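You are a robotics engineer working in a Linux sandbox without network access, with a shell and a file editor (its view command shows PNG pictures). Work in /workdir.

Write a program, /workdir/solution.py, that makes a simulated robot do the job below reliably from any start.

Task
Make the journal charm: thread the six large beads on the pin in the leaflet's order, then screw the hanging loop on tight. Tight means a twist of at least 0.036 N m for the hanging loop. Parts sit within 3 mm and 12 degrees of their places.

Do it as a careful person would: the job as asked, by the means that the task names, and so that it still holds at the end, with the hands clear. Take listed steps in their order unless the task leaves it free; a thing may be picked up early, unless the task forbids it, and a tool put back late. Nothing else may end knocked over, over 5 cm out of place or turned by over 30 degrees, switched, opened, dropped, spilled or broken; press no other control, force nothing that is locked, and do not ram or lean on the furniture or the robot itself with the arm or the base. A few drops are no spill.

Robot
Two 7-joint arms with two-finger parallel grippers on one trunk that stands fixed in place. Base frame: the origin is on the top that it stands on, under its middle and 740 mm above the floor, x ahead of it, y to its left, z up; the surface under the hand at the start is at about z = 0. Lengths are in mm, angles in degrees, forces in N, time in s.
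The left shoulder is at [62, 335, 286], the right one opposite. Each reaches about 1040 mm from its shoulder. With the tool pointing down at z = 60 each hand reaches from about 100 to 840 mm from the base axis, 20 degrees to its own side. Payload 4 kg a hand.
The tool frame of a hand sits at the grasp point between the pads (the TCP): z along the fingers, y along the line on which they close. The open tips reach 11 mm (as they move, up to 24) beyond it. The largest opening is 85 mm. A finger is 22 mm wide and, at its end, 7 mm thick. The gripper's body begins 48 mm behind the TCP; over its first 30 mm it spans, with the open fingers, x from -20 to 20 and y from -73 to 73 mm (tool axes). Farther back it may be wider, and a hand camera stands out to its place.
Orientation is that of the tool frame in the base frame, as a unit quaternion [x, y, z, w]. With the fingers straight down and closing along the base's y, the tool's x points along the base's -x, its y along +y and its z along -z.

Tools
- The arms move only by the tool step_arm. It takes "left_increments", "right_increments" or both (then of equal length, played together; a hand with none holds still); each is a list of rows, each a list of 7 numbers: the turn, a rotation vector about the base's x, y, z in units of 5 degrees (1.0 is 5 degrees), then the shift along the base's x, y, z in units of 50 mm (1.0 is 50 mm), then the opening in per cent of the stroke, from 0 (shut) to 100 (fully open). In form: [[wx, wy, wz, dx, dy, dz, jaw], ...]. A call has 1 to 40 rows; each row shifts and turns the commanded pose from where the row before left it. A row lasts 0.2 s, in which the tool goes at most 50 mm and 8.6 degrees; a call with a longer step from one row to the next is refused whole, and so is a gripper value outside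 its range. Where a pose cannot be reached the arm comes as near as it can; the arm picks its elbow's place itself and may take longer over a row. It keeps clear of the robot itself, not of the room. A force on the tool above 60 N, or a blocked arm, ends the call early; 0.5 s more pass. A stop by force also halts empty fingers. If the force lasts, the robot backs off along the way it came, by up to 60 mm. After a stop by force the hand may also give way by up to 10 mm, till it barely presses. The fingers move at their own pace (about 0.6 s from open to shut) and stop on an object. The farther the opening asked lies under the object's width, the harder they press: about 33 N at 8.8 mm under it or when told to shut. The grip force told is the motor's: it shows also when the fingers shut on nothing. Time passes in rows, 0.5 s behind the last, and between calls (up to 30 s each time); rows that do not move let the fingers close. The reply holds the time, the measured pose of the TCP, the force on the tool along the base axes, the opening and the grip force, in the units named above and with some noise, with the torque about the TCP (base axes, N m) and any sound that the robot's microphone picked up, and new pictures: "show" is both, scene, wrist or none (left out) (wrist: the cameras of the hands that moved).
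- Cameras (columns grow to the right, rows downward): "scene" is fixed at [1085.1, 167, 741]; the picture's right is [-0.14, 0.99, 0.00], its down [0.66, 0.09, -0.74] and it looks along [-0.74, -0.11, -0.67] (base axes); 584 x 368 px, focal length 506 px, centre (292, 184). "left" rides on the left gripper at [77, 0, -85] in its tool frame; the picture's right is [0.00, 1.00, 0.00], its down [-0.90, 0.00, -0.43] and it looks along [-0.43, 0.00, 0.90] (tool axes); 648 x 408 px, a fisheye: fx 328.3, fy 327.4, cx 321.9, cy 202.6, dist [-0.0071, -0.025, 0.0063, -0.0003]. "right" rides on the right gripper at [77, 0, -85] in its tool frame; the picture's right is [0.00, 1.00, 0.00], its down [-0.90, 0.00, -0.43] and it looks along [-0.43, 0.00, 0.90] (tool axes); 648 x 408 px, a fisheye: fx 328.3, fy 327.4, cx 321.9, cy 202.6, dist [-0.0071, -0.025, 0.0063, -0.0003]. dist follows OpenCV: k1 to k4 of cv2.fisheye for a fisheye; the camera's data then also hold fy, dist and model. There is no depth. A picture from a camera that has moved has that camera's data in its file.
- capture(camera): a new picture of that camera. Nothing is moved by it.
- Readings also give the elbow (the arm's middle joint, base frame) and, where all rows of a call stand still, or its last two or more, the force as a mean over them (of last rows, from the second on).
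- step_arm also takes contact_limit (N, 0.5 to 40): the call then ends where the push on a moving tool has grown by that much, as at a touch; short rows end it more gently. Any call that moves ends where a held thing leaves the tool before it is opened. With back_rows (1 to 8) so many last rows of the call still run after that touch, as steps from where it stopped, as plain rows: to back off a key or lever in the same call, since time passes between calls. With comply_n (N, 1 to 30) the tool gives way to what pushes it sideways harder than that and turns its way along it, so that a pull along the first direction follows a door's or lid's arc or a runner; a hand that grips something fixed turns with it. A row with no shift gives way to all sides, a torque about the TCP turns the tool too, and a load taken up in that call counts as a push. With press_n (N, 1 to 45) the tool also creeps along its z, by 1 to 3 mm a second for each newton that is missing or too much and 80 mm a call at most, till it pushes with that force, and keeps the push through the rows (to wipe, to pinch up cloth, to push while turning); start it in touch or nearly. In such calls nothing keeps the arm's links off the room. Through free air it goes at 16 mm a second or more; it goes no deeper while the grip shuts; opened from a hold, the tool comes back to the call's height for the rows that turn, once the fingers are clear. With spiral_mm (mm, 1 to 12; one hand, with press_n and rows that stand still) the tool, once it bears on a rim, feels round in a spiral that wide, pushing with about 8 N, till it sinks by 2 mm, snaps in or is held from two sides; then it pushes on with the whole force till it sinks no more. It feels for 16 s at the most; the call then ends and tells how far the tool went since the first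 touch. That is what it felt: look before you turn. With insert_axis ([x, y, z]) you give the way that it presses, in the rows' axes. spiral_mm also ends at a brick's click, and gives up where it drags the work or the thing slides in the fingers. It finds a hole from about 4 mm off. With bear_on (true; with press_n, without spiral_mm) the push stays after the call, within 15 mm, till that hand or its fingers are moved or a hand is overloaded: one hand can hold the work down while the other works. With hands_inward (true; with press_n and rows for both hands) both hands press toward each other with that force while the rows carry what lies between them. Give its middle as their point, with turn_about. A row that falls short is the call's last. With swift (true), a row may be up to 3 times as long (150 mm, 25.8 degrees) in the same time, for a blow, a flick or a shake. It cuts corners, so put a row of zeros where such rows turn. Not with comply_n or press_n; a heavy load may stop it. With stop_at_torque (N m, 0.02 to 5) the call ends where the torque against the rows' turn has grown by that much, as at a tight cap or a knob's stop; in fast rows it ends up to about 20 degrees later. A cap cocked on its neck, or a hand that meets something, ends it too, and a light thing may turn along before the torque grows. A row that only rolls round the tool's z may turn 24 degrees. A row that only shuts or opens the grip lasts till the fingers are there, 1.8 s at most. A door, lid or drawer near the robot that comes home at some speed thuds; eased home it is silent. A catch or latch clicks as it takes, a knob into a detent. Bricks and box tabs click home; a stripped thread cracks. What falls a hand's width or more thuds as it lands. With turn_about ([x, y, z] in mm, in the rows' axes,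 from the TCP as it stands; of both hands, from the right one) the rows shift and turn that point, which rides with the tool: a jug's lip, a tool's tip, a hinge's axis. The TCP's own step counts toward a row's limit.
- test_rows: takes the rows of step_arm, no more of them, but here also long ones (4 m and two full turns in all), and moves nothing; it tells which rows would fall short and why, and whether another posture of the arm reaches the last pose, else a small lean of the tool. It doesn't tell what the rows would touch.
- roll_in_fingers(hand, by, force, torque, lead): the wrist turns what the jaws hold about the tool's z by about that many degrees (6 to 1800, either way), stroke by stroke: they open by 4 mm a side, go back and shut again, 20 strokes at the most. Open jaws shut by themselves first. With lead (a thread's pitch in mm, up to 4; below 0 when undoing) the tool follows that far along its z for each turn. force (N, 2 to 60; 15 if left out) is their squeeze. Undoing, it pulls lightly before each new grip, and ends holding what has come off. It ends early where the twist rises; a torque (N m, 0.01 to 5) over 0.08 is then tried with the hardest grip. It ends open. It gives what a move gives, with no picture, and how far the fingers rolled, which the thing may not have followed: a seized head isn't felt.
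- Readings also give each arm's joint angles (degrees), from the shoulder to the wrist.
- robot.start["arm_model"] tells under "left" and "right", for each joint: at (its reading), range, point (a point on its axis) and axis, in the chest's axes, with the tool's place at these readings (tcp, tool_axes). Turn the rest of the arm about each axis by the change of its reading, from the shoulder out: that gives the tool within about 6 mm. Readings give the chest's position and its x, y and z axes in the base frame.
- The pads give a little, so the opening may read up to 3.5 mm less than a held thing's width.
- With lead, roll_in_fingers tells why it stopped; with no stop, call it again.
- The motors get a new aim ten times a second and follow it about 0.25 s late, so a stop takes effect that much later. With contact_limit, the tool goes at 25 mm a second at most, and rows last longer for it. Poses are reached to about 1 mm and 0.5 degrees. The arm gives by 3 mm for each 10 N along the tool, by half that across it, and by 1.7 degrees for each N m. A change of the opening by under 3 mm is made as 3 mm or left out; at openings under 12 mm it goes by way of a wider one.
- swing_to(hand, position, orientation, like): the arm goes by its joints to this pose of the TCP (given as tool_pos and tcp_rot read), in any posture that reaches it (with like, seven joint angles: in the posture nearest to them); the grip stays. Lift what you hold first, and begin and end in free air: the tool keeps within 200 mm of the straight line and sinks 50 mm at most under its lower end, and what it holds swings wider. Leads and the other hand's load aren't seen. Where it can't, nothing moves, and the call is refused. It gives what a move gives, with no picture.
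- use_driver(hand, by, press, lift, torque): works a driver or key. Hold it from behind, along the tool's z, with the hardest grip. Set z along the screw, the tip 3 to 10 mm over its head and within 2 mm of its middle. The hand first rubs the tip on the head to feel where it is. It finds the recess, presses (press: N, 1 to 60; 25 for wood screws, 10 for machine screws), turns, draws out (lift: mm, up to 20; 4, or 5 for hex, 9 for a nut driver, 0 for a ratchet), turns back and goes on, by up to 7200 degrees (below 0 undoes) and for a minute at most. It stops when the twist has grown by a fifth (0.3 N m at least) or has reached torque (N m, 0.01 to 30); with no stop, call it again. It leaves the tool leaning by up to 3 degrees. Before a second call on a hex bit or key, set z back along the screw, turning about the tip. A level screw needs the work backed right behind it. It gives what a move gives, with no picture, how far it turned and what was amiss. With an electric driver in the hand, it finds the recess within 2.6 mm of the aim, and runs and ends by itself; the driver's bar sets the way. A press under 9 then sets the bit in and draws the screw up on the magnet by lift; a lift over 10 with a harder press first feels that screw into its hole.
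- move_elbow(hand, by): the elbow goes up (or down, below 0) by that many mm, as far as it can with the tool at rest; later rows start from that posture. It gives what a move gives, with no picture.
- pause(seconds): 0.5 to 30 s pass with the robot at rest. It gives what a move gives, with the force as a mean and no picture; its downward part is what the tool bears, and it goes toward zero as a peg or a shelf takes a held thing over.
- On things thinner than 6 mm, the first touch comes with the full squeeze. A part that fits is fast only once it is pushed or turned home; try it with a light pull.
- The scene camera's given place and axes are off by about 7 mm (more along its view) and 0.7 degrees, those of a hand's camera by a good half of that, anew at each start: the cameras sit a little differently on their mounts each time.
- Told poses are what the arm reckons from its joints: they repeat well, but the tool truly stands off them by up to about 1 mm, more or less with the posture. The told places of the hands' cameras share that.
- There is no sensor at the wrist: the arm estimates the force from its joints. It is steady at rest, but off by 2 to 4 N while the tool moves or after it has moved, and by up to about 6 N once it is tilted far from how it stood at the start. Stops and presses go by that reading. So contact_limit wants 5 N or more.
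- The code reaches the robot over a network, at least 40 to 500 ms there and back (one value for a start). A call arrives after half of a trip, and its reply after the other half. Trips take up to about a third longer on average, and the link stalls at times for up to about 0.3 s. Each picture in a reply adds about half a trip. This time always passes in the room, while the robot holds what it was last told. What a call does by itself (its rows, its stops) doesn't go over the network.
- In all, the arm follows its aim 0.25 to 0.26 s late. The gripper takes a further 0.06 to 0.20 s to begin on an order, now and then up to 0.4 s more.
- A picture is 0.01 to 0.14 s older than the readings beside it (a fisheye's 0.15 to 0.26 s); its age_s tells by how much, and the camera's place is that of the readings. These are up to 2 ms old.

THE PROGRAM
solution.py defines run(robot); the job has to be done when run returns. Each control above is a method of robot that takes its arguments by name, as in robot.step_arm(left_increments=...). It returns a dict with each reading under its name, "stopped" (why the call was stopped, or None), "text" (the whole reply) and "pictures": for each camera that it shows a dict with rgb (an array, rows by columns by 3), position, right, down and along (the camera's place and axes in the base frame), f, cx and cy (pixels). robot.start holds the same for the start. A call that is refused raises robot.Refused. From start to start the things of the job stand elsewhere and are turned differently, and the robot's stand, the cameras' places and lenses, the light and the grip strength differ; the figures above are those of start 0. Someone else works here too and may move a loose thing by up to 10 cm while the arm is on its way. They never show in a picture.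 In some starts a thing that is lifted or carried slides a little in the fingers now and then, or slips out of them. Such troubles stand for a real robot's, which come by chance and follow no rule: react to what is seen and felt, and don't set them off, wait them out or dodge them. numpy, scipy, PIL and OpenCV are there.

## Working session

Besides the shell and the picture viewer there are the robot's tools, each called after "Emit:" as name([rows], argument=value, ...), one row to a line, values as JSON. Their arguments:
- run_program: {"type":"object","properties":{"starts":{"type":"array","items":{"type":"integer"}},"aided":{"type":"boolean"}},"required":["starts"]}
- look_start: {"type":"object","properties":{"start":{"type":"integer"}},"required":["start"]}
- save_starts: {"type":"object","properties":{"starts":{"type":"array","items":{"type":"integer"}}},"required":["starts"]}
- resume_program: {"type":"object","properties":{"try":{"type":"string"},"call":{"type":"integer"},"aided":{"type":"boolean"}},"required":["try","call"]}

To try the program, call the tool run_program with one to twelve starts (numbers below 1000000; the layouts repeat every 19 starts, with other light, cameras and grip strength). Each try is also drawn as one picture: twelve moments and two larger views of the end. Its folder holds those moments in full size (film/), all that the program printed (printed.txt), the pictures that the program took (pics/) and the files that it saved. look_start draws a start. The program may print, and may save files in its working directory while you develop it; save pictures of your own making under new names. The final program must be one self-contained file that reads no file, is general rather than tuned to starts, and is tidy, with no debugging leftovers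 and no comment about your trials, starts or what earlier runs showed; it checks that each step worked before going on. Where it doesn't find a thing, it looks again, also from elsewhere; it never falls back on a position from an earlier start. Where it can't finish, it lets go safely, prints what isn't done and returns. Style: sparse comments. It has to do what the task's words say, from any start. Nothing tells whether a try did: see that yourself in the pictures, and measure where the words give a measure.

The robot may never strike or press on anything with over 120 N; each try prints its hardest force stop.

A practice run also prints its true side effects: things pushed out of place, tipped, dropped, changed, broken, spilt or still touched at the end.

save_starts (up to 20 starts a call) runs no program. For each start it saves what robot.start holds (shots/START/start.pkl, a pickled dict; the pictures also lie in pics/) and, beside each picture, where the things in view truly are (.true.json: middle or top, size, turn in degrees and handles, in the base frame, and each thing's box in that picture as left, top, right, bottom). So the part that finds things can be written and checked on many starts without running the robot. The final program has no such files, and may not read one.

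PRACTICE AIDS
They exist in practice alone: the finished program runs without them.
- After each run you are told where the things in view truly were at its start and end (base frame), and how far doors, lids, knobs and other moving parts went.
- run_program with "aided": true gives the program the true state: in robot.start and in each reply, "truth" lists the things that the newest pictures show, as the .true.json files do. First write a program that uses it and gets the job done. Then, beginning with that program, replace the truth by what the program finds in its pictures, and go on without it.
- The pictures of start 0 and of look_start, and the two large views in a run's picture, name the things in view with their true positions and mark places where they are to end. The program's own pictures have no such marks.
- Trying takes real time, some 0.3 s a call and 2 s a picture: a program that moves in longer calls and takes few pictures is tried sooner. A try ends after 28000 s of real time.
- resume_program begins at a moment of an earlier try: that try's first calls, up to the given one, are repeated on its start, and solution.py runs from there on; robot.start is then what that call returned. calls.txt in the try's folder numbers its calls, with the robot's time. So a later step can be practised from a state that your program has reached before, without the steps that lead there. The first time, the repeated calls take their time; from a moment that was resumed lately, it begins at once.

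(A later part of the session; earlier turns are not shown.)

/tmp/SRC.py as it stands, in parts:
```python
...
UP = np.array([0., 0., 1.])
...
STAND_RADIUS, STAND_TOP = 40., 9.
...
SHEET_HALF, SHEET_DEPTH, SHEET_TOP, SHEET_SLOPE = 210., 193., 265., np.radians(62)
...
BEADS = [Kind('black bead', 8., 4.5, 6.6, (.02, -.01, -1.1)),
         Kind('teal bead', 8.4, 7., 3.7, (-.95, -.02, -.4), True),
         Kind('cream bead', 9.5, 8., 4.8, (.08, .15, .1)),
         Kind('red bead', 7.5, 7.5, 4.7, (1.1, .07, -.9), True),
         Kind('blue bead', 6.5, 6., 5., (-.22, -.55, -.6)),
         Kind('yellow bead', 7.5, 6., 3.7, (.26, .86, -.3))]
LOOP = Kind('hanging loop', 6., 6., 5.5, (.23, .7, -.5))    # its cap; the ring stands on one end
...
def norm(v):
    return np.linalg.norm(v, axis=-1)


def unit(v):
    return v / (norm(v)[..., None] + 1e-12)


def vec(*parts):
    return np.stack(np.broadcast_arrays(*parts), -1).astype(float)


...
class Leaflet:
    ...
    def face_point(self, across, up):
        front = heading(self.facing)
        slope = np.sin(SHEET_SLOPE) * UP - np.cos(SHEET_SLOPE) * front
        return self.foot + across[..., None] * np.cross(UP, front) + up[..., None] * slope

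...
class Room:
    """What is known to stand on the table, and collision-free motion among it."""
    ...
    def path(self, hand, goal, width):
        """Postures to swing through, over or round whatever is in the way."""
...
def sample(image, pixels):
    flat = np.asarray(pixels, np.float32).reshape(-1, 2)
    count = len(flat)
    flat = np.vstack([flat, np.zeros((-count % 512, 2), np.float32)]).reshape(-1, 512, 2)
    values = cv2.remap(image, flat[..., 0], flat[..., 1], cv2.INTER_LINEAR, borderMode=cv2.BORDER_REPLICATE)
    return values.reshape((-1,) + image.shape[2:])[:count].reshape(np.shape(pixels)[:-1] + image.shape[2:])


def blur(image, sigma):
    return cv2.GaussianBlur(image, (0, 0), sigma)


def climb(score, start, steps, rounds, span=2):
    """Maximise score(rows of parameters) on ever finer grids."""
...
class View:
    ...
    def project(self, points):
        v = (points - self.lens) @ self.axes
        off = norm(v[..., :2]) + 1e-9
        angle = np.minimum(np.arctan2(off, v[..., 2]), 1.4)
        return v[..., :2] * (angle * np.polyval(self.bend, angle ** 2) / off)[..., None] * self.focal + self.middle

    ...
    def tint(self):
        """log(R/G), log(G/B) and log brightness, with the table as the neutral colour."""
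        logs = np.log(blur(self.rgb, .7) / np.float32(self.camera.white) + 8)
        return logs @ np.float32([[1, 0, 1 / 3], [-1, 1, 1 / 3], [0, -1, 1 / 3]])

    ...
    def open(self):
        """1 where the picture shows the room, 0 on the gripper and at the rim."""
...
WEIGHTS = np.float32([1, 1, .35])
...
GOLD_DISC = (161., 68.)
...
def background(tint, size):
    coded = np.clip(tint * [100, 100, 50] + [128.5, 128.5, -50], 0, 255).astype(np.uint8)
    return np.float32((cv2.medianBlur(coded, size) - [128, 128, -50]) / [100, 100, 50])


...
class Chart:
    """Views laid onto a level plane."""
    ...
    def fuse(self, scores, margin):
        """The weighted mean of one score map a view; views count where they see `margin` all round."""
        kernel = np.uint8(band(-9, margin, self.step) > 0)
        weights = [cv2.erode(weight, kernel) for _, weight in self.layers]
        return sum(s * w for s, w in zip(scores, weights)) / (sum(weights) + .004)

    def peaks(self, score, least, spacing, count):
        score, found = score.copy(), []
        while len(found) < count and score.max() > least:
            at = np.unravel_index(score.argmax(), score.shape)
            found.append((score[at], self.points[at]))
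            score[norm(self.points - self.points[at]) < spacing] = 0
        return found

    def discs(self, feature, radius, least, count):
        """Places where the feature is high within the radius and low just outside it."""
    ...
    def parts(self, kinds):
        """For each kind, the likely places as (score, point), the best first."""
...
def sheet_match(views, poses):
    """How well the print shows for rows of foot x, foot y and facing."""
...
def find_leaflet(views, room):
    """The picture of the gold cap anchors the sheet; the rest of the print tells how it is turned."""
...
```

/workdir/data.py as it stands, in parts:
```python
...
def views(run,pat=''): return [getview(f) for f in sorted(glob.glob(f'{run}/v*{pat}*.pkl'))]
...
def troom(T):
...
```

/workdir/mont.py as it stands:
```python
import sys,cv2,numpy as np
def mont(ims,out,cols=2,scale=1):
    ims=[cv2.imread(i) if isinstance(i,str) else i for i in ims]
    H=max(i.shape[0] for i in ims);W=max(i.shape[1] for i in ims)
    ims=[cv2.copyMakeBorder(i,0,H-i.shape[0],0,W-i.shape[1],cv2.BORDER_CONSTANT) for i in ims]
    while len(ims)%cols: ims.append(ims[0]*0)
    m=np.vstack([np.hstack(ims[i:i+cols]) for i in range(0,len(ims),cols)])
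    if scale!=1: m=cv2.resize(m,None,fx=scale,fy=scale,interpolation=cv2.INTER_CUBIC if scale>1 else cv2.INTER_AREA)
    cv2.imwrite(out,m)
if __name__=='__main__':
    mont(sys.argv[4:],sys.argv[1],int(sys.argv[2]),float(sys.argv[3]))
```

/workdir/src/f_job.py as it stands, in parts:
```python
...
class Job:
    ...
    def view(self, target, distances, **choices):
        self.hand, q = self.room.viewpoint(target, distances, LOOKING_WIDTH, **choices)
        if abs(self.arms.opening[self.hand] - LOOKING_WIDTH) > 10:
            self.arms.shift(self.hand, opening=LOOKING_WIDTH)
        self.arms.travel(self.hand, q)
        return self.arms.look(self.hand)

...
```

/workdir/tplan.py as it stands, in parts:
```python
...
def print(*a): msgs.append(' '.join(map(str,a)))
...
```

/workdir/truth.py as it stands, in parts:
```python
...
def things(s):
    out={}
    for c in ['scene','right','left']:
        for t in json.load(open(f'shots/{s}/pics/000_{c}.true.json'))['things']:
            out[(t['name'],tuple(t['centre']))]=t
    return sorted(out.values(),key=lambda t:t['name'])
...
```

View /workdir/tmp_a.png

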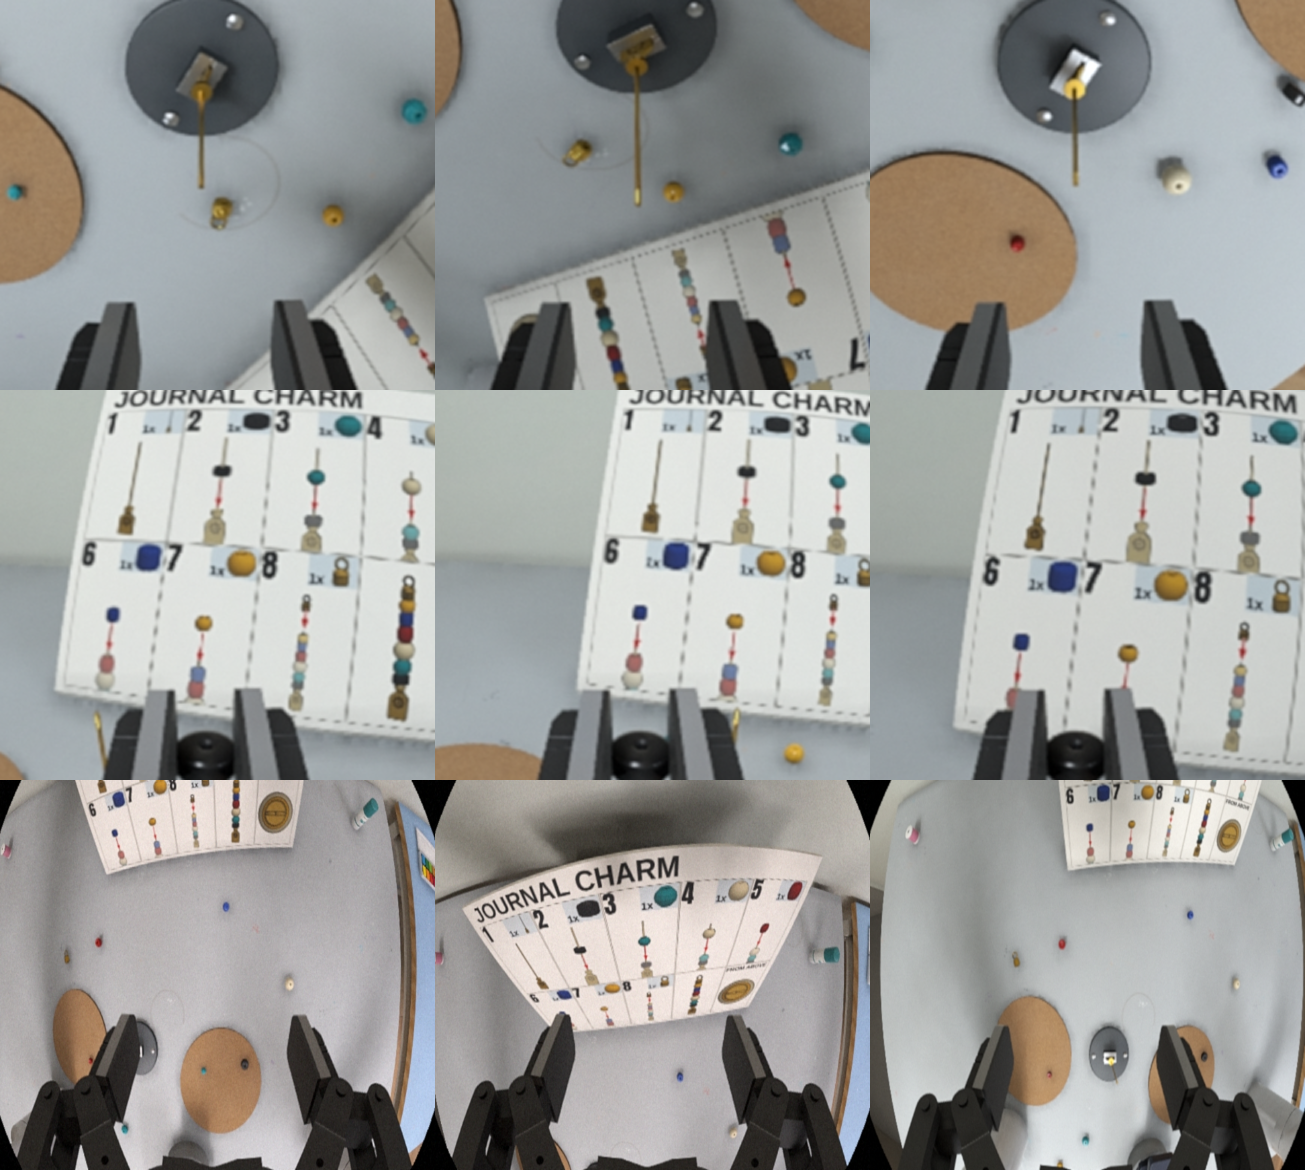

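```bash
cd /workdir && cat > t_c.py <<'E'
import glob,re,numpy as np
np.set_printoptions(precision=2,suppress=True,linewidth=190)
P=[];A=[]
for d in sorted(glob.glob('runs/01[459]_*')+glob.glob('runs/02[237]_*')):
    try: L=open(d+'/log.txt').read().splitlines()
    except: continue
    fp=None
    for i,l in enumerate(L):
        m=re.search(r'find_pin \[(.*?)\] ([\d.]+)',l)
        if m: fp=(np.array(m.group(1).split(),float),float(m.group(2)))
        m=re.search(r' pin \[(.*?)\] ERR \[(.*?)\]',l)
        if m: e=np.array(m.group(2).split(),float); P.append((np.linalg.norm(e),fp[1]))
        m=re.search(r'aim \[(.*?)\] ERR \[(.*?)\] held \[(.*?)\] axis \[(.*?)\]',l)
        if m:
            p,e,h,a=[np.array(g.split(),float) for g in m.groups()]
            n=0
            for k in L[i+1:]:
                if ' insert ' in k: break
                n+='STOP' in k
            A.append((abs(np.degrees(np.arctan2(a[0],-a[2]))),fp[1],np.linalg.norm(fp[0]-(p-e)),np.linalg.norm(e),n))
P=np.array(P);A=np.array(A)
print('locate',len(P),np.sort(P[:,0])[::-1][:20],np.median(P[:,0]),np.sort(P[:,1])[:10])
for lo,hi in((0,35),(35,70),(70,180)):
    a=A[(A[:,0]>=lo)&(A[:,0]<hi)]; print(lo,hi,len(a),'fit',np.percentile(a[:,1],[0,5,25,50]),'err',np.percentile(a[:,2],[50,90,100]),'stops',np.bincount(a[:,4].astype(int)))
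print(A[A[:,1]<.75])
E
python t_c.py
```

```text
locate 47 [2.69 2.44 2.22 2.06 1.5  1.5  1.41 1.26 1.26 1.25 1.2  1.14 1.1  1.08 1.06 1.06 1.06 1.04 0.99 0.95] 0.806225774829855 [0.79 0.83 0.88 0.9  0.91 0.95 0.95 0.98 1.02 1.02]
0 35 279 fit [0.94 1.12 1.28 1.36] err [0.57 1.32 2.43] stops [263   7   4   3   1   1]
35 70 9 fit [0.78 0.81 0.89 1.29] err [0.77 0.97 0.98] stops [9]
70 180 44 fit [0.39 0.5  1.08 1.19] err [1.   1.72 3.58] stops [38  2  1  0  0  0  0  3]
[[90.    0.45  1.84  2.69  7.  ]
 [90.    0.41  1.3   2.69  7.  ]
 [90.    0.39  1.39  2.69  7.  ]]
```

```bash
cd /workdir && cat > t_d.py <<'E'
from data import *
def shaft(view,places,heights):
    points=vec(places[:, :1], places[:, 1:], heights)
    side = 2.4 * unit(np.cross(UP, points - view.lens))
    pixels = view.project(np.array([points, points - side, points + side]))
    middle, *sides = sample(view.tint, pixels) * WEIGHTS
    seen = sample(view.open, pixels).min(0)
    return (np.log1p(norm(sides - middle).min(0) / .1) * seen).sum(1) / (seen.sum(1) + 2)
import re
E=[]
for run in sorted(glob.glob('runs/01[459]_*')+glob.glob('runs/02[237]_*')):
    if not os.path.exists(run+'/log.txt'): continue
    vs=views(run,'locate_pin')
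    if not vs: continue
    L=open(run+'/log.txt').read()
    p0=np.array(re.search(r'facing=np.float64\(.*?\)\) \[(.*?)\]',L).group(1).split(),float)
    old=np.array(re.search(r' pin \[(.*?)\] ERR \[(.*?)\]',L).group(2).split(),float)
    tp=np.array(vs[-1].truth['charm pin']['centre'][:2])
    offs=np.arange(-10,10.1,.1); A=[];b=[];res=[];fits=[]
    for v in vs:
        side=unit(np.cross(UP,np.r_[p0,0]-v.lens))[:2]
        s=shaft(v,p0+offs[:,None]*side,np.linspace(44,123.5,12))
        s=np.convolve(s,np.ones(7)/7,'same')
        o=offs[s.argmax()]; fits.append(s.max())
        A.append([*side,v.hand=='left',v.hand=='right']); b.append(o); res.append(o-side@(tp-p0))
    A=np.array(A,float); out=[]
    for lam in (.3,100):
        x=np.linalg.lstsq(np.vstack([A,np.diag([.1,.1,lam,lam])]),np.r_[b,0,0,0,0],rcond=None)[0]
        out.append(norm(p0+x[:2]-tp))
    E.append([norm(old),*out]); print(run[5:],[v.hand[0] for v in vs],np.array(res),np.array(fits),np.array(E[-1]))
E=np.array(E); print(np.percentile(E,[50,90,100],axis=0))
E
python t_d.py
```

```text
014_start20 ['l', 'l', 'l'] [-0.56 -0.66 -0.3 ] [1.25 1.23 1.12] [0.28 0.18 0.33]
014_start21 ['l', 'l', 'l'] [-0.03  0.29 -1.33] [1.21 1.22 1.13] [0.72 0.84 0.77]
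014_start22 ['l', 'l', 'l'] [ 0.35  0.35 -0.05] [1.24 1.43 1.32] [0.28 0.23 0.31]
014_start23 ['l', 'l', 'l'] [-0.65 -1.43  0.37] [1.06 1.28 1.34] [1.5  1.23 1.37]
014_start24 ['l', 'l', 'l'] [ 0.34 -0.21  0.35] [1.29 1.25 1.21] [0.41 0.39 0.42]
014_start25 ['r', 'r', 'r'] [ 0.2   0.06 -0.09] [1.38 1.4  1.22] [0.2  0.16 0.16]
014_start26 ['l', 'l', 'l'] [-0.55 -0.53 -0.25] [1.18 1.35 1.33] [0.76 0.18 0.82]
014_start27 ['l', 'l', 'l'] [-0.94 -1.14  0.35] [1.28 1.2  1.31] [0.95 0.83 0.94]
014_start28 ['l', 'l', 'l'] [ 0.55  0.82 -0.54] [1.35 1.36 1.41] [0.91 0.88 0.88]
015_start29 ['l', 'l', 'l'] [-0.75 -0.36 -0.54] [1.15 1.23 1.16] [0.22 0.73 0.51]
015_start30 ['l', 'l', 'l'] [-0.97 -0.94 -0.43] [1.27 1.36 1.3 ] [1.25 0.31 0.52]
015_start31 ['l', 'r', 'r'] [-0.69 -0.7  -0.47] [1.39 1.22 1.28] [1.1  0.29 1.29]
015_start32 ['l', 'l', 'l'] [ 0.37  0.43 -0.26] [1.09 1.18 1.13] [0.41 0.41 0.47]
015_start33 ['l', 'l', 'l'] [ 0.01  0.55 -1.6 ] [1.3  1.29 1.27] [0.99 1.13 1.08]
015_start34 ['l', 'l', 'l'] [ 0.34  0.23 -0.15] [1.26 1.33 1.23] [0.22 0.29 0.29]
015_start35 ['l', 'l', 'l'] [ 1.04  1.52 -0.15] [1.06 1.06 1.04] [1.06 0.88 1.  ]
015_start36 ['l', 'l', 'l'] [0.12 1.72 1.25] [1.14 1.26 1.24] [2.06 1.87 2.16]
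015_start37 ['l', 'l', 'l'] [-0.64 -0.71 -0.23] [1.27 1.39 1.28] [0.7  0.26 0.62]
019_start100 ['l', 'l', 'l'] [-0.3  -0.56  0.09] [1.56 1.5  1.33] [0.36 0.33 0.36]
019_start101 ['l', 'r', 'r'] [ 0.35 -0.68  0.01] [1.31 1.3  1.32] [0.51 0.95 0.63]
019_start102 ['l', 'l', 'l'] [-0.97 -0.9  -1.23] [1.29 1.34 1.26] [0.86 0.17 1.86]
019_start103 ['l', 'l', 'l'] [0.27 0.7  0.9 ] [1.43 1.35 1.43] [1.26 0.44 0.16]
022_start103 ['l', 'l', 'l'] [0.47 0.5  0.8 ] [1.44 1.36 1.39] [1.2  0.2  0.16]
022_start104 ['l', 'l', 'l'] [-0.04  0.01  0.04] [1.23 1.29 1.19] [0.28 0.25 0.21]
023_start105 ['l', 'l', 'l'] [ 0.27  0.42 -0.34] [1.29 1.43 1.26] [0.41 0.44 0.43]
023_start106 ['l', 'l', 'l'] [-0.79 -0.6  -0.86] [1.1  1.16 1.  ] [0.81 0.23 0.37]
023_start107 ['l', 'l', 'l'] [-0.11 -0.59  0.01] [1.42 1.22 1.37] [0.36 0.35 0.33]
023_start108 ['l', 'l', 'l'] [-0.16 -0.34 -0.74] [1.12 1.27 1.16] [1.06 0.45 1.19]
023_start109 ['l', 'l', 'l'] [0.23 0.78 0.87] [1.36 1.23 1.37] [1.04 0.48 0.2 ]
023_start110 ['l', 'l', 'l'] [-1.08 -1.17 -0.95] [1.03 1.11 1.08] [1.08 0.15 0.58]
023_start111 ['l', 'l', 'l'] [-0.21 -0.02 -0.  ] [1.3  1.3  1.25] [0.14 0.16 0.1 ]
023_start112 ['l', 'l', 'l'] [-0.33 -0.79 -0.29] [1.24 1.3  1.25] [0.73 0.53 0.67]
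023_start113 ['l', 'l', 'l'] [0.23 0.03 0.23] [1.09 1.15 1.05] [0.22 0.21 0.03]
023_start114 ['l', 'l', 'l'] [-0.14  0.2  -0.84] [1.4  1.45 1.3 ] [0.41 0.73 0.37]
023_start115 ['l', 'l', 'l'] [-0.98 -0.71 -0.93] [1.32 1.31 1.19] [0.91 0.24 0.47]
027_start111 ['l', 'l', 'l'] [-0.03 -0.17 -0.02] [1.34 1.25 1.34] [0.1  0.09 0.09]
027_start116 ['r', 'l', 'l'] [-1.67 -0.42 -0.62] [1.18 1.29 1.33] [0.45 0.48 1.02]
027_start117 ['l', 'l', 'l'] [-2.14 -2.71 -3.06] [1.09 1.13 0.95] [2.69 1.27 5.84]
027_start118 ['l', 'l', 'l'] [ 0.15 -0.33 -1.23] [1.31 1.4  1.33] [2.44 0.81 0.87]
027_start119 ['l', 'l', 'l'] [-0.44 -1.17 -0.85] [1.17 0.86 0.83] [2.22 0.45 1.71]
027_start120 ['r', 'r', 'r'] [ 0.06 -0.04  0.53] [1.24 1.19 1.17] [0.5  0.35 0.47]
027_start121 ['l', 'l', 'l'] [-0.13  0.4   0.12] [1.3  1.36 1.23] [1.14 1.2  1.16]
027_start122 ['l', 'l', 'l'] [1.13 0.88 0.48] [1.32 1.27 1.22] [1.26 0.38 0.67]
027_start123 ['l', 'l', 'l'] [ 0.87  0.59 -1.37] [1.27 1.36 1.23] [1.41 1.15 1.32]
027_start124 ['l', 'l', 'l'] [-0.55 -0.52 -0.75] [1.33 1.38 1.36] [0.45 0.11 1.18]
027_start125 ['l', 'l', 'l'] [-0.65 -0.88 -0.59] [0.94 1.11 0.97] [1.06 0.21 0.35]
027_start126 ['l', 'l', 'l'] [-0.84 -0.86 -0.85] [1.09 0.89 1.07] [1.5  0.02 0.34]
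[[0.81 0.38 0.52]
 [1.5  1.14 1.34]
 [2.69 1.87 5.84]]
```

```bash
cd /workdir && cat > t_e.py <<'E'
from data import *
def stand_score(views,room):
    def dark(tint):
        level = cv2.resize(background(tint[::4, ::4], 25), tint.shape[1::-1])[..., 2]
        return np.clip((level - tint[..., 2]) / .5, 0, 1) * (norm(tint[..., :2]) < .25)
    c=Chart(views, room, (400, 0), 400, 2, STAND_TOP); pk=c.peaks; out=[]
    c.peaks=lambda s,l,sp,n:(out.extend(pk(s,.05,sp,2)),pk(s,l,sp,n))[1]
    c.discs(dark, STAND_RADIUS, .45, 1); return out
import data
for run in sorted(glob.glob('runs/01[459]_*')+glob.glob('runs/02[37]_*')):
    if not os.path.exists(run+'/log.txt'): continue
    vs=views(run,'sweep'); T={}
    for v in vs: T.update(v.truth)
    tr=troom(T); r=Room(); r.leaflet=find_leaflet(vs[:6],r)
    m=None if r.leaflet is None else sheet_match(vs[:6],np.array([[*r.leaflet.foot[:2],r.leaflet.facing]]))[0]
    s=stand_score(vs[:6],r)
    r.pin=tr.pin
    found=Chart(vs,r,(400,0),440,2,9).parts(BEADS+[LOOP])
    sc=[max([s for s,p in found[k] if norm(p[:2]-tr.things[k].centre[:2])<14],default=0) if k in tr.things else -1 for k in BEADS+[LOOP]]
    fs=[max([s for s,p in found[k] if norm(p[:2]-tr.things[k].centre[:2])>14],default=0) if k in tr.things else -1 for k in BEADS+[LOOP]]
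    print(run[5:],len(vs),'leaf',m and round(m,2),'stand',['%.2f/%.0f'%(a,norm(p[:2]-tr.pin)) for a,p in s],np.array(sc),np.array(fs))
E
python t_e.py
```

```text
014_start20 6 leaf 0.71 stand ['0.49/5', '0.20/509'] [0.52 0.6  0.77 0.67 0.64 0.82 0.73] [0.17 0.29 0.   0.38 0.   0.51 0.58]
014_start21 6 leaf 0.73 stand ['0.56/1', '0.20/502'] [0.69 0.64 0.7  0.73 0.7  0.72 0.69] [0.16 0.28 0.26 0.35 0.   0.52 0.69]
014_start22 6 leaf 0.76 stand ['0.58/2', '0.21/506'] [0.56 0.68 0.62 0.73 0.71 0.78 0.7 ] [0.16 0.25 0.24 0.34 0.   0.55 0.77]
014_start23 6 leaf 0.69 stand ['0.54/2', '0.21/506'] [0.55 0.56 0.73 0.54 0.6  0.65 0.55] [0.   0.26 0.17 0.27 0.   0.44 0.65]
014_start24 6 leaf 0.68 stand ['0.53/1', '0.24/255'] [0.6  0.49 0.7  0.63 0.71 0.7  0.69] [0.26 0.27 0.28 0.25 0.17 0.53 0.74]
014_start25 6 leaf 0.65 stand ['0.51/1', '0.25/323'] [0.47 0.54 0.67 0.48 0.6  0.69 0.57] [0.25 0.23 0.22 0.3  0.   0.49 0.71]
014_start26 6 leaf 0.76 stand ['0.56/2', '0.19/505'] [0.64 0.69 0.77 0.61 0.73 0.64 0.68] [0.15 0.28 0.21 0.36 0.   0.58 0.7 ]
014_start27 6 leaf 0.62 stand ['0.58/2', '0.21/364'] [0.63 0.64 0.76 0.54 0.71 0.8  0.67] [0.21 0.27 0.17 0.37 0.   0.53 0.6 ]
014_start28 6 leaf 0.75 stand ['0.55/1', '0.20/505'] [0.72 0.7  0.75 0.53 0.69 0.74 0.58] [0.16 0.33 0.24 0.29 0.   0.43 0.76]
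015_start29 6 leaf 0.68 stand ['0.53/2', '0.25/507'] [0.73 0.68 0.82 0.68 0.7  0.66 0.79] [0.   0.26 0.24 0.3  0.   0.56 0.68]
015_start30 6 leaf 0.72 stand ['0.53/3', '0.20/507'] [0.64 0.63 0.7  0.66 0.67 0.64 0.68] [0.16 0.29 0.2  0.36 0.   0.49 0.62]
015_start31 12 leaf None stand ['0.55/1', '0.24/216'] [0.66 0.65 0.71 0.6  0.65 0.62 0.67] [0.32 0.28 0.2  0.33 0.   0.57 0.69]
015_start32 6 leaf 0.7 stand ['0.55/2', '0.22/440'] [0.72 0.72 0.8  0.45 0.79 0.76 0.72] [0.   0.27 0.22 0.31 0.   0.52 0.8 ]
015_start33 6 leaf 0.58 stand ['0.56/3', '0.33/212'] [0.77 0.29 0.78 0.54 0.75 0.71 0.43] [0.24 0.29 0.32 0.27 0.   0.39 0.58]
015_start34 6 leaf 0.72 stand ['0.54/3', '0.21/507'] [0.65 0.75 0.79 0.72 0.81 0.77 0.59] [0.   0.29 0.33 0.33 0.19 0.4  0.81]
015_start35 6 leaf 0.63 stand ['0.52/3', '0.23/364'] [0.63 0.6  0.68 0.59 0.66 0.61 0.62] [0.2  0.26 0.25 0.31 0.   0.48 0.69]
015_start36 6 leaf 0.72 stand ['0.50/1', '0.20/506'] [0.65 0.67 0.7  0.65 0.56 0.58 0.64] [0.   0.28 0.19 0.34 0.   0.44 0.64]
015_start37 6 leaf 0.74 stand ['0.57/1', '0.21/426'] [0.72 0.64 0.71 0.61 0.65 0.75 0.63] [0.17 0.28 0.21 0.34 0.   0.51 0.74]
019_start100 6 leaf 0.74 stand ['0.49/4', '0.22/255'] [0.46 0.36 0.62 0.5  0.65 0.69 0.53] [0.27 0.24 0.3  0.24 0.   0.45 0.71]
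019_start101 6 leaf 0.66 stand ['0.50/1', '0.24/322'] [0.48 0.58 0.66 0.51 0.61 0.55 0.59] [0.23 0.27 0.17 0.31 0.   0.5  0.57]
019_start102 6 leaf 0.68 stand ['0.55/1', '0.20/506'] [0.64 0.61 0.74 0.62 0.63 0.65 0.57] [0.   0.25 0.24 0.35 0.   0.5  0.75]
019_start103 6 leaf 0.67 stand ['0.52/2', '0.22/364'] [0.6  0.66 0.75 0.56 0.69 0.73 0.62] [0.26 0.31 0.18 0.34 0.   0.53 0.58]
023_start105 6 leaf 0.76 stand ['0.54/1', '0.21/504'] [0.75 0.66 0.81 0.7  0.73 0.71 0.81] [0.18 0.29 0.18 0.31 0.   0.57 0.71]
023_start106 6 leaf 0.65 stand ['0.53/4', '0.23/509'] [0.62 0.61 0.72 0.6  0.65 0.65 0.72] [0.2  0.26 0.22 0.35 0.   0.47 0.62]
023_start107 6 leaf 0.53 stand ['0.56/3', '0.22/216'] [0.68 0.64 0.74 0.64 0.67 0.63 0.75] [0.28 0.26 0.25 0.29 0.   0.61 0.72]
023_start108 6 leaf 0.74 stand ['0.54/1', '0.22/442'] [0.65 0.65 0.74 0.42 0.69 0.67 0.59] [0.   0.29 0.22 0.24 0.   0.49 0.66]
023_start109 6 leaf 0.57 stand ['0.51/1', '0.24/410'] [0.63 0.3  0.74 0.56 0.69 0.66 0.41] [0.26 0.27 0.3  0.31 0.   0.33 0.68]
023_start110 6 leaf 0.71 stand ['0.54/1', '0.21/505'] [0.55 0.72 0.76 0.65 0.68 0.67 0.5 ] [0.   0.24 0.3  0.32 0.16 0.39 0.68]
023_start111 6 leaf 0.69 stand ['0.52/2', '0.24/364'] [0.67 0.58 0.63 0.57 0.6  0.61 0.65] [0.25 0.3  0.23 0.27 0.   0.5  0.63]
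023_start112 6 leaf 0.72 stand ['0.55/3', '0.19/508'] [0.66 0.61 0.7  0.67 0.66 0.72 0.63] [0.16 0.31 0.21 0.37 0.   0.46 0.77]
023_start113 6 leaf 0.72 stand ['0.52/3', '0.18/423'] [0.61 0.63 0.72 0.57 0.75 0.59 0.56] [0.   0.28 0.21 0.36 0.   0.46 0.56]
023_start114 6 leaf 0.72 stand ['0.59/2', '0.20/507'] [0.76 0.44 0.72 0.69 0.68 0.7  0.72] [0.16 0.28 0.19 0.37 0.   0.53 0.69]
023_start115 6 leaf 0.68 stand ['0.52/2', '0.21/506'] [0.6  0.67 0.8  0.67 0.68 0.89 0.67] [0.   0.29 0.2  0.38 0.   0.52 0.64]
023_start116 6 leaf 0.67 stand ['0.52/2', '0.22/508'] [0.55 0.61 0.69 0.75 0.64 0.64 0.6 ] [0.   0.28 0.25 0.39 0.   0.45 0.62]
027_start111 6 leaf 0.68 stand ['0.51/2', '0.23/363'] [0.68 0.6  0.64 0.56 0.6  0.62 0.65] [0.24 0.27 0.23 0.26 0.   0.49 0.63]
027_start116 6 leaf 0.67 stand ['0.52/2', '0.22/508'] [0.55 0.61 0.68 0.73 0.65 0.63 0.61] [0.   0.29 0.26 0.38 0.   0.46 0.62]
027_start117 6 leaf 0.69 stand ['0.51/1', '0.21/512'] [0.43 0.48 0.58 0.43 0.43 0.58 0.42] [0.   0.21 0.18 0.3  0.   0.35 0.59]
027_start118 6 leaf 0.71 stand ['0.55/2', '0.19/504'] [0.66 0.65 0.67 0.55 0.64 0.67 0.68] [0.   0.25 0.21 0.33 0.   0.49 0.71]
027_start119 12 leaf None stand ['0.50/5', '0.29/249'] [0.48 0.33 0.63 0.48 0.58 0.4  0.48] [0.3  0.2  0.18 0.32 0.   0.39 0.48]
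027_start120 6 leaf 0.67 stand ['0.54/2', '0.25/320'] [0.46 0.59 0.74 0.53 0.67 0.67 0.66] [0.25 0.24 0.23 0.31 0.   0.54 0.72]
027_start121 6 leaf 0.72 stand ['0.50/4', '0.17/502'] [0.53 0.56 0.61 0.6  0.65 0.65 0.6 ] [0.19 0.26 0.2  0.35 0.   0.53 0.73]
027_start122 6 leaf 0.64 stand ['0.60/1', '0.21/362'] [0.65 0.68 0.78 0.61 0.72 0.79 0.68] [0.24 0.31 0.18 0.36 0.16 0.57 0.62]
027_start123 6 leaf 0.73 stand ['0.51/1', '0.21/503'] [0.77 0.69 0.82 0.59 0.63 0.65 0.52] [0.   0.28 0.23 0.33 0.   0.44 0.7 ]
027_start124 6 leaf 0.74 stand ['0.53/1', '0.17/509'] [0.69 0.67 0.78 0.72 0.76 0.75 0.76] [0.   0.28 0.21 0.31 0.   0.55 0.74]
027_start125 6 leaf 0.71 stand ['0.52/2', '0.20/504'] [0.66 0.64 0.73 0.68 0.69 0.69 0.7 ] [0.15 0.29 0.18 0.34 0.   0.5  0.65]
027_start126 6 leaf 0.55 stand ['0.55/3', '0.22/215'] [0.64 0.63 0.68 0.6  0.59 0.61 0.65] [0.25 0.25 0.23 0.33 0.   0.53 0.67]
```

```bash
cd /workdir && cat > t_f.py <<'E'
from data import *
for run in sorted(glob.glob('runs/01[459]_*')+glob.glob('runs/02[37]_*')):
    if not os.path.exists(run+'/log.txt'): continue
    vs=views(run,'sweep'); T={}
    for v in vs: T.update(v.truth)
    tr=troom(T); r=Room(); vs=vs[:6]
    chart = Chart(vs, r, (400, 0), 520, 5, GOLD_DISC[1] * np.sin(SHEET_SLOPE))
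    gold = chart.fuse([blur(tint[..., 1], 2.2) for tint, _ in chart.layers], 10)
    g=tr.leaflet.face_point(*np.array(GOLD_DISC)); out=[]
    facings = np.arange(0, 360, 2.)
    for s,p in chart.peaks(gold,.25,80,6):
        feet = p - Leaflet(np.zeros(3), facings).face_point(*np.array(GOLD_DISC)); poses = np.c_[feet[:, :2], facings]
        m=sheet_match(vs,poses); pose,match=climb(lambda q: sheet_match(vs, q), poses[m.argmax()], (3, 3, 1.2), 3, 3)
        out.append('%.2f/%.0f/%.2f'%(s,norm(p-g),match))
    print(run[5:],round(tr.leaflet.facing)%360,*out)
E
python t_f.py
```

```text
014_start20 87 0.61/2/0.71 0.38/306/-0.05 0.32/384/-0.06 0.32/244/0.08 0.31/356/-0.12 0.31/343/-0.11
014_start21 78 0.59/3/0.73 0.31/284/-0.08 0.31/244/0.06 0.31/293/-0.12 0.29/334/-0.15 0.28/348/-0.06
014_start22 90 0.61/4/0.76 0.33/475/-0.06 0.33/326/-0.16 0.33/394/-0.06 0.33/279/-0.10 0.30/827/-0.05
014_start23 85 0.62/2/0.69 0.36/497/-0.07 0.32/281/-0.15 0.31/319/-0.13 0.31/433/-0.07 0.29/865/-0.05
014_start24 186 0.48/1/0.68 0.31/565/-0.11 0.30/415/-0.06 0.28/485/-0.13 0.28/336/-0.06 0.26/395/-0.09
014_start25 176 0.54/1/0.65 0.32/315/-0.06 0.32/327/-0.16 0.30/347/-0.08 0.30/408/-0.13
014_start26 99 0.60/1/0.76 0.31/285/-0.12 0.31/514/-0.08 0.30/435/-0.07 0.30/335/-0.14 0.29/900/-0.05
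014_start27 180 0.50/2/0.62 0.34/236/-0.06 0.31/246/-0.12 0.30/223/-0.12 0.26/324/-0.13
014_start28 84 0.61/1/0.75 0.36/213/-0.12 0.32/483/-0.12 0.32/409/-0.07 0.30/804/-0.04 0.29/699/-0.10
015_start29 87 0.61/1/0.68 0.32/503/-0.08 0.31/244/-0.14 0.31/429/-0.08 0.31/301/-0.13 0.29/764/-0.13
015_start30 82 0.60/4/0.72 0.32/314/-0.12 0.31/416/-0.09 0.31/339/-0.07 0.30/271/-0.13 0.29/789/-0.06
015_start31 175 0.47/18/-0.06 0.32/502/-0.14 0.29/235/-0.11 0.29/436/-0.07
015_start32 91 0.61/5/0.70 0.32/296/-0.13 0.31/434/-0.12 0.31/371/-0.09 0.29/231/-0.05 0.29/801/-0.03
015_start33 184 0.50/5/0.58 0.31/245/-0.10 0.30/272/-0.11 0.30/194/-0.12
015_start34 103 0.58/5/0.72 0.31/312/-0.12 0.31/413/-0.10 0.30/336/-0.10 0.30/231/0.02 0.29/792/-0.03
015_start35 183 0.50/3/0.63 0.31/335/-0.07 0.31/415/-0.12 0.29/276/-0.08
015_start36 97 0.61/2/0.72 0.31/240/-0.12 0.31/462/-0.06 0.31/385/-0.07 0.29/287/-0.11 0.28/870/-0.03
015_start37 91 0.57/2/0.74 0.31/332/-0.11 0.31/253/-0.10 0.30/311/-0.12 0.29/757/-0.05 0.29/654/-0.11
019_start100 186 0.47/6/0.74 0.32/562/-0.09 0.31/422/-0.13 0.30/342/-0.09 0.28/482/-0.12 0.28/401/-0.11
019_start101 176 0.52/5/0.66 0.31/337/-0.15 0.30/315/-0.08 0.29/347/-0.08
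019_start102 99 0.61/1/0.68 0.32/453/-0.07 0.31/280/-0.12 0.31/340/-0.13 0.30/532/-0.06 0.29/902/-0.05
019_start103 180 0.48/5/0.67 0.33/236/-0.07 0.29/253/-0.14 0.29/223/-0.13
023_start105 87 0.60/1/0.76 0.31/244/-0.14 0.31/300/-0.14 0.30/507/-0.10 0.30/437/-0.09 0.28/859/-0.03
023_start106 82 0.57/4/0.65 0.31/419/-0.10 0.31/308/-0.12 0.31/342/-0.06 0.30/276/-0.10 0.29/823/-0.05
023_start107 175 0.48/3/0.53 0.32/489/-0.11 0.30/233/-0.11 0.28/435/0.23 0.27/397/0.17
023_start108 91 0.62/3/0.74 0.33/236/-0.03 0.32/438/-0.11 0.32/333/-0.10 0.32/369/-0.10 0.31/313/-0.14
023_start109 184 0.50/1/0.57 0.31/229/-0.09 0.31/264/-0.15 0.29/321/-0.10
023_start110 103 0.61/2/0.71 0.37/231/-0.00 0.31/411/-0.08 0.31/339/-0.10 0.31/334/-0.11 0.30/327/-0.10
023_start111 183 0.50/7/0.69 0.31/335/-0.09 0.30/418/-0.13 0.28/276/-0.09
023_start112 97 0.62/2/0.72 0.32/465/-0.07 0.32/240/-0.12 0.32/388/-0.07 0.30/287/-0.11 0.30/870/-0.05
023_start113 91 0.58/2/0.72 0.32/267/-0.10 0.32/309/-0.11 0.31/346/-0.07 0.31/757/-0.03 0.30/657/-0.11
023_start114 90 0.61/5/0.72 0.31/517/-0.07 0.31/438/-0.06 0.31/374/-0.12 0.29/891/-0.04 0.29/797/-0.09
023_start115 87 0.60/10/0.68 0.36/303/-0.05 0.34/248/0.08 0.32/384/-0.10 0.31/362/-0.15 0.30/350/-0.10
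023_start116 78 0.57/3/0.67 0.32/342/-0.05 0.31/293/-0.11 0.31/266/-0.08 0.30/798/-0.05 0.30/347/-0.14
027_start111 183 0.50/7/0.68 0.31/335/-0.09 0.30/415/-0.13 0.29/276/-0.10
027_start116 78 0.57/3/0.67 0.32/342/-0.06 0.31/293/-0.11 0.31/266/-0.07 0.30/798/-0.05 0.30/347/-0.14
027_start117 90 0.57/4/0.69 0.31/406/-0.07 0.31/330/-0.16 0.30/486/-0.06 0.30/284/-0.14 0.29/824/-0.05
027_start118 85 0.61/3/0.71 0.37/493/-0.09 0.31/433/-0.04 0.31/323/-0.12 0.31/276/-0.10 0.29/865/-0.05
027_start119 186 0.45/6/0.66 0.31/561/-0.12 0.31/415/-0.01 0.29/336/-0.04 0.28/481/-0.13 0.27/395/-0.07
027_start120 176 0.51/5/0.67 0.31/337/-0.15 0.31/315/-0.07 0.29/347/-0.09 0.25/405/-0.12
027_start121 99 0.62/6/0.72 0.32/280/-0.15 0.32/453/-0.07 0.32/340/-0.14 0.30/530/-0.06 0.30/902/-0.06
027_start122 180 0.48/4/0.64 0.33/236/-0.06 0.30/223/-0.11 0.29/246/-0.11
027_start123 84 0.60/1/0.73 0.36/213/-0.12 0.31/487/-0.12 0.31/413/-0.08 0.29/804/-0.05 0.29/133/-0.12
027_start124 87 0.61/1/0.74 0.32/503/-0.10 0.32/429/-0.06 0.32/250/-0.13 0.29/819/-0.05 0.29/749/-0.08
027_start125 82 0.59/4/0.71 0.32/419/-0.07 0.32/342/-0.08 0.31/314/-0.14 0.30/276/-0.10 0.29/787/-0.06
027_start126 175 0.49/13/0.55 0.33/500/-0.11 0.30/433/-0.11 0.30/279/-0.10 0.28/397/0.12 0.28/433/0.25
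```

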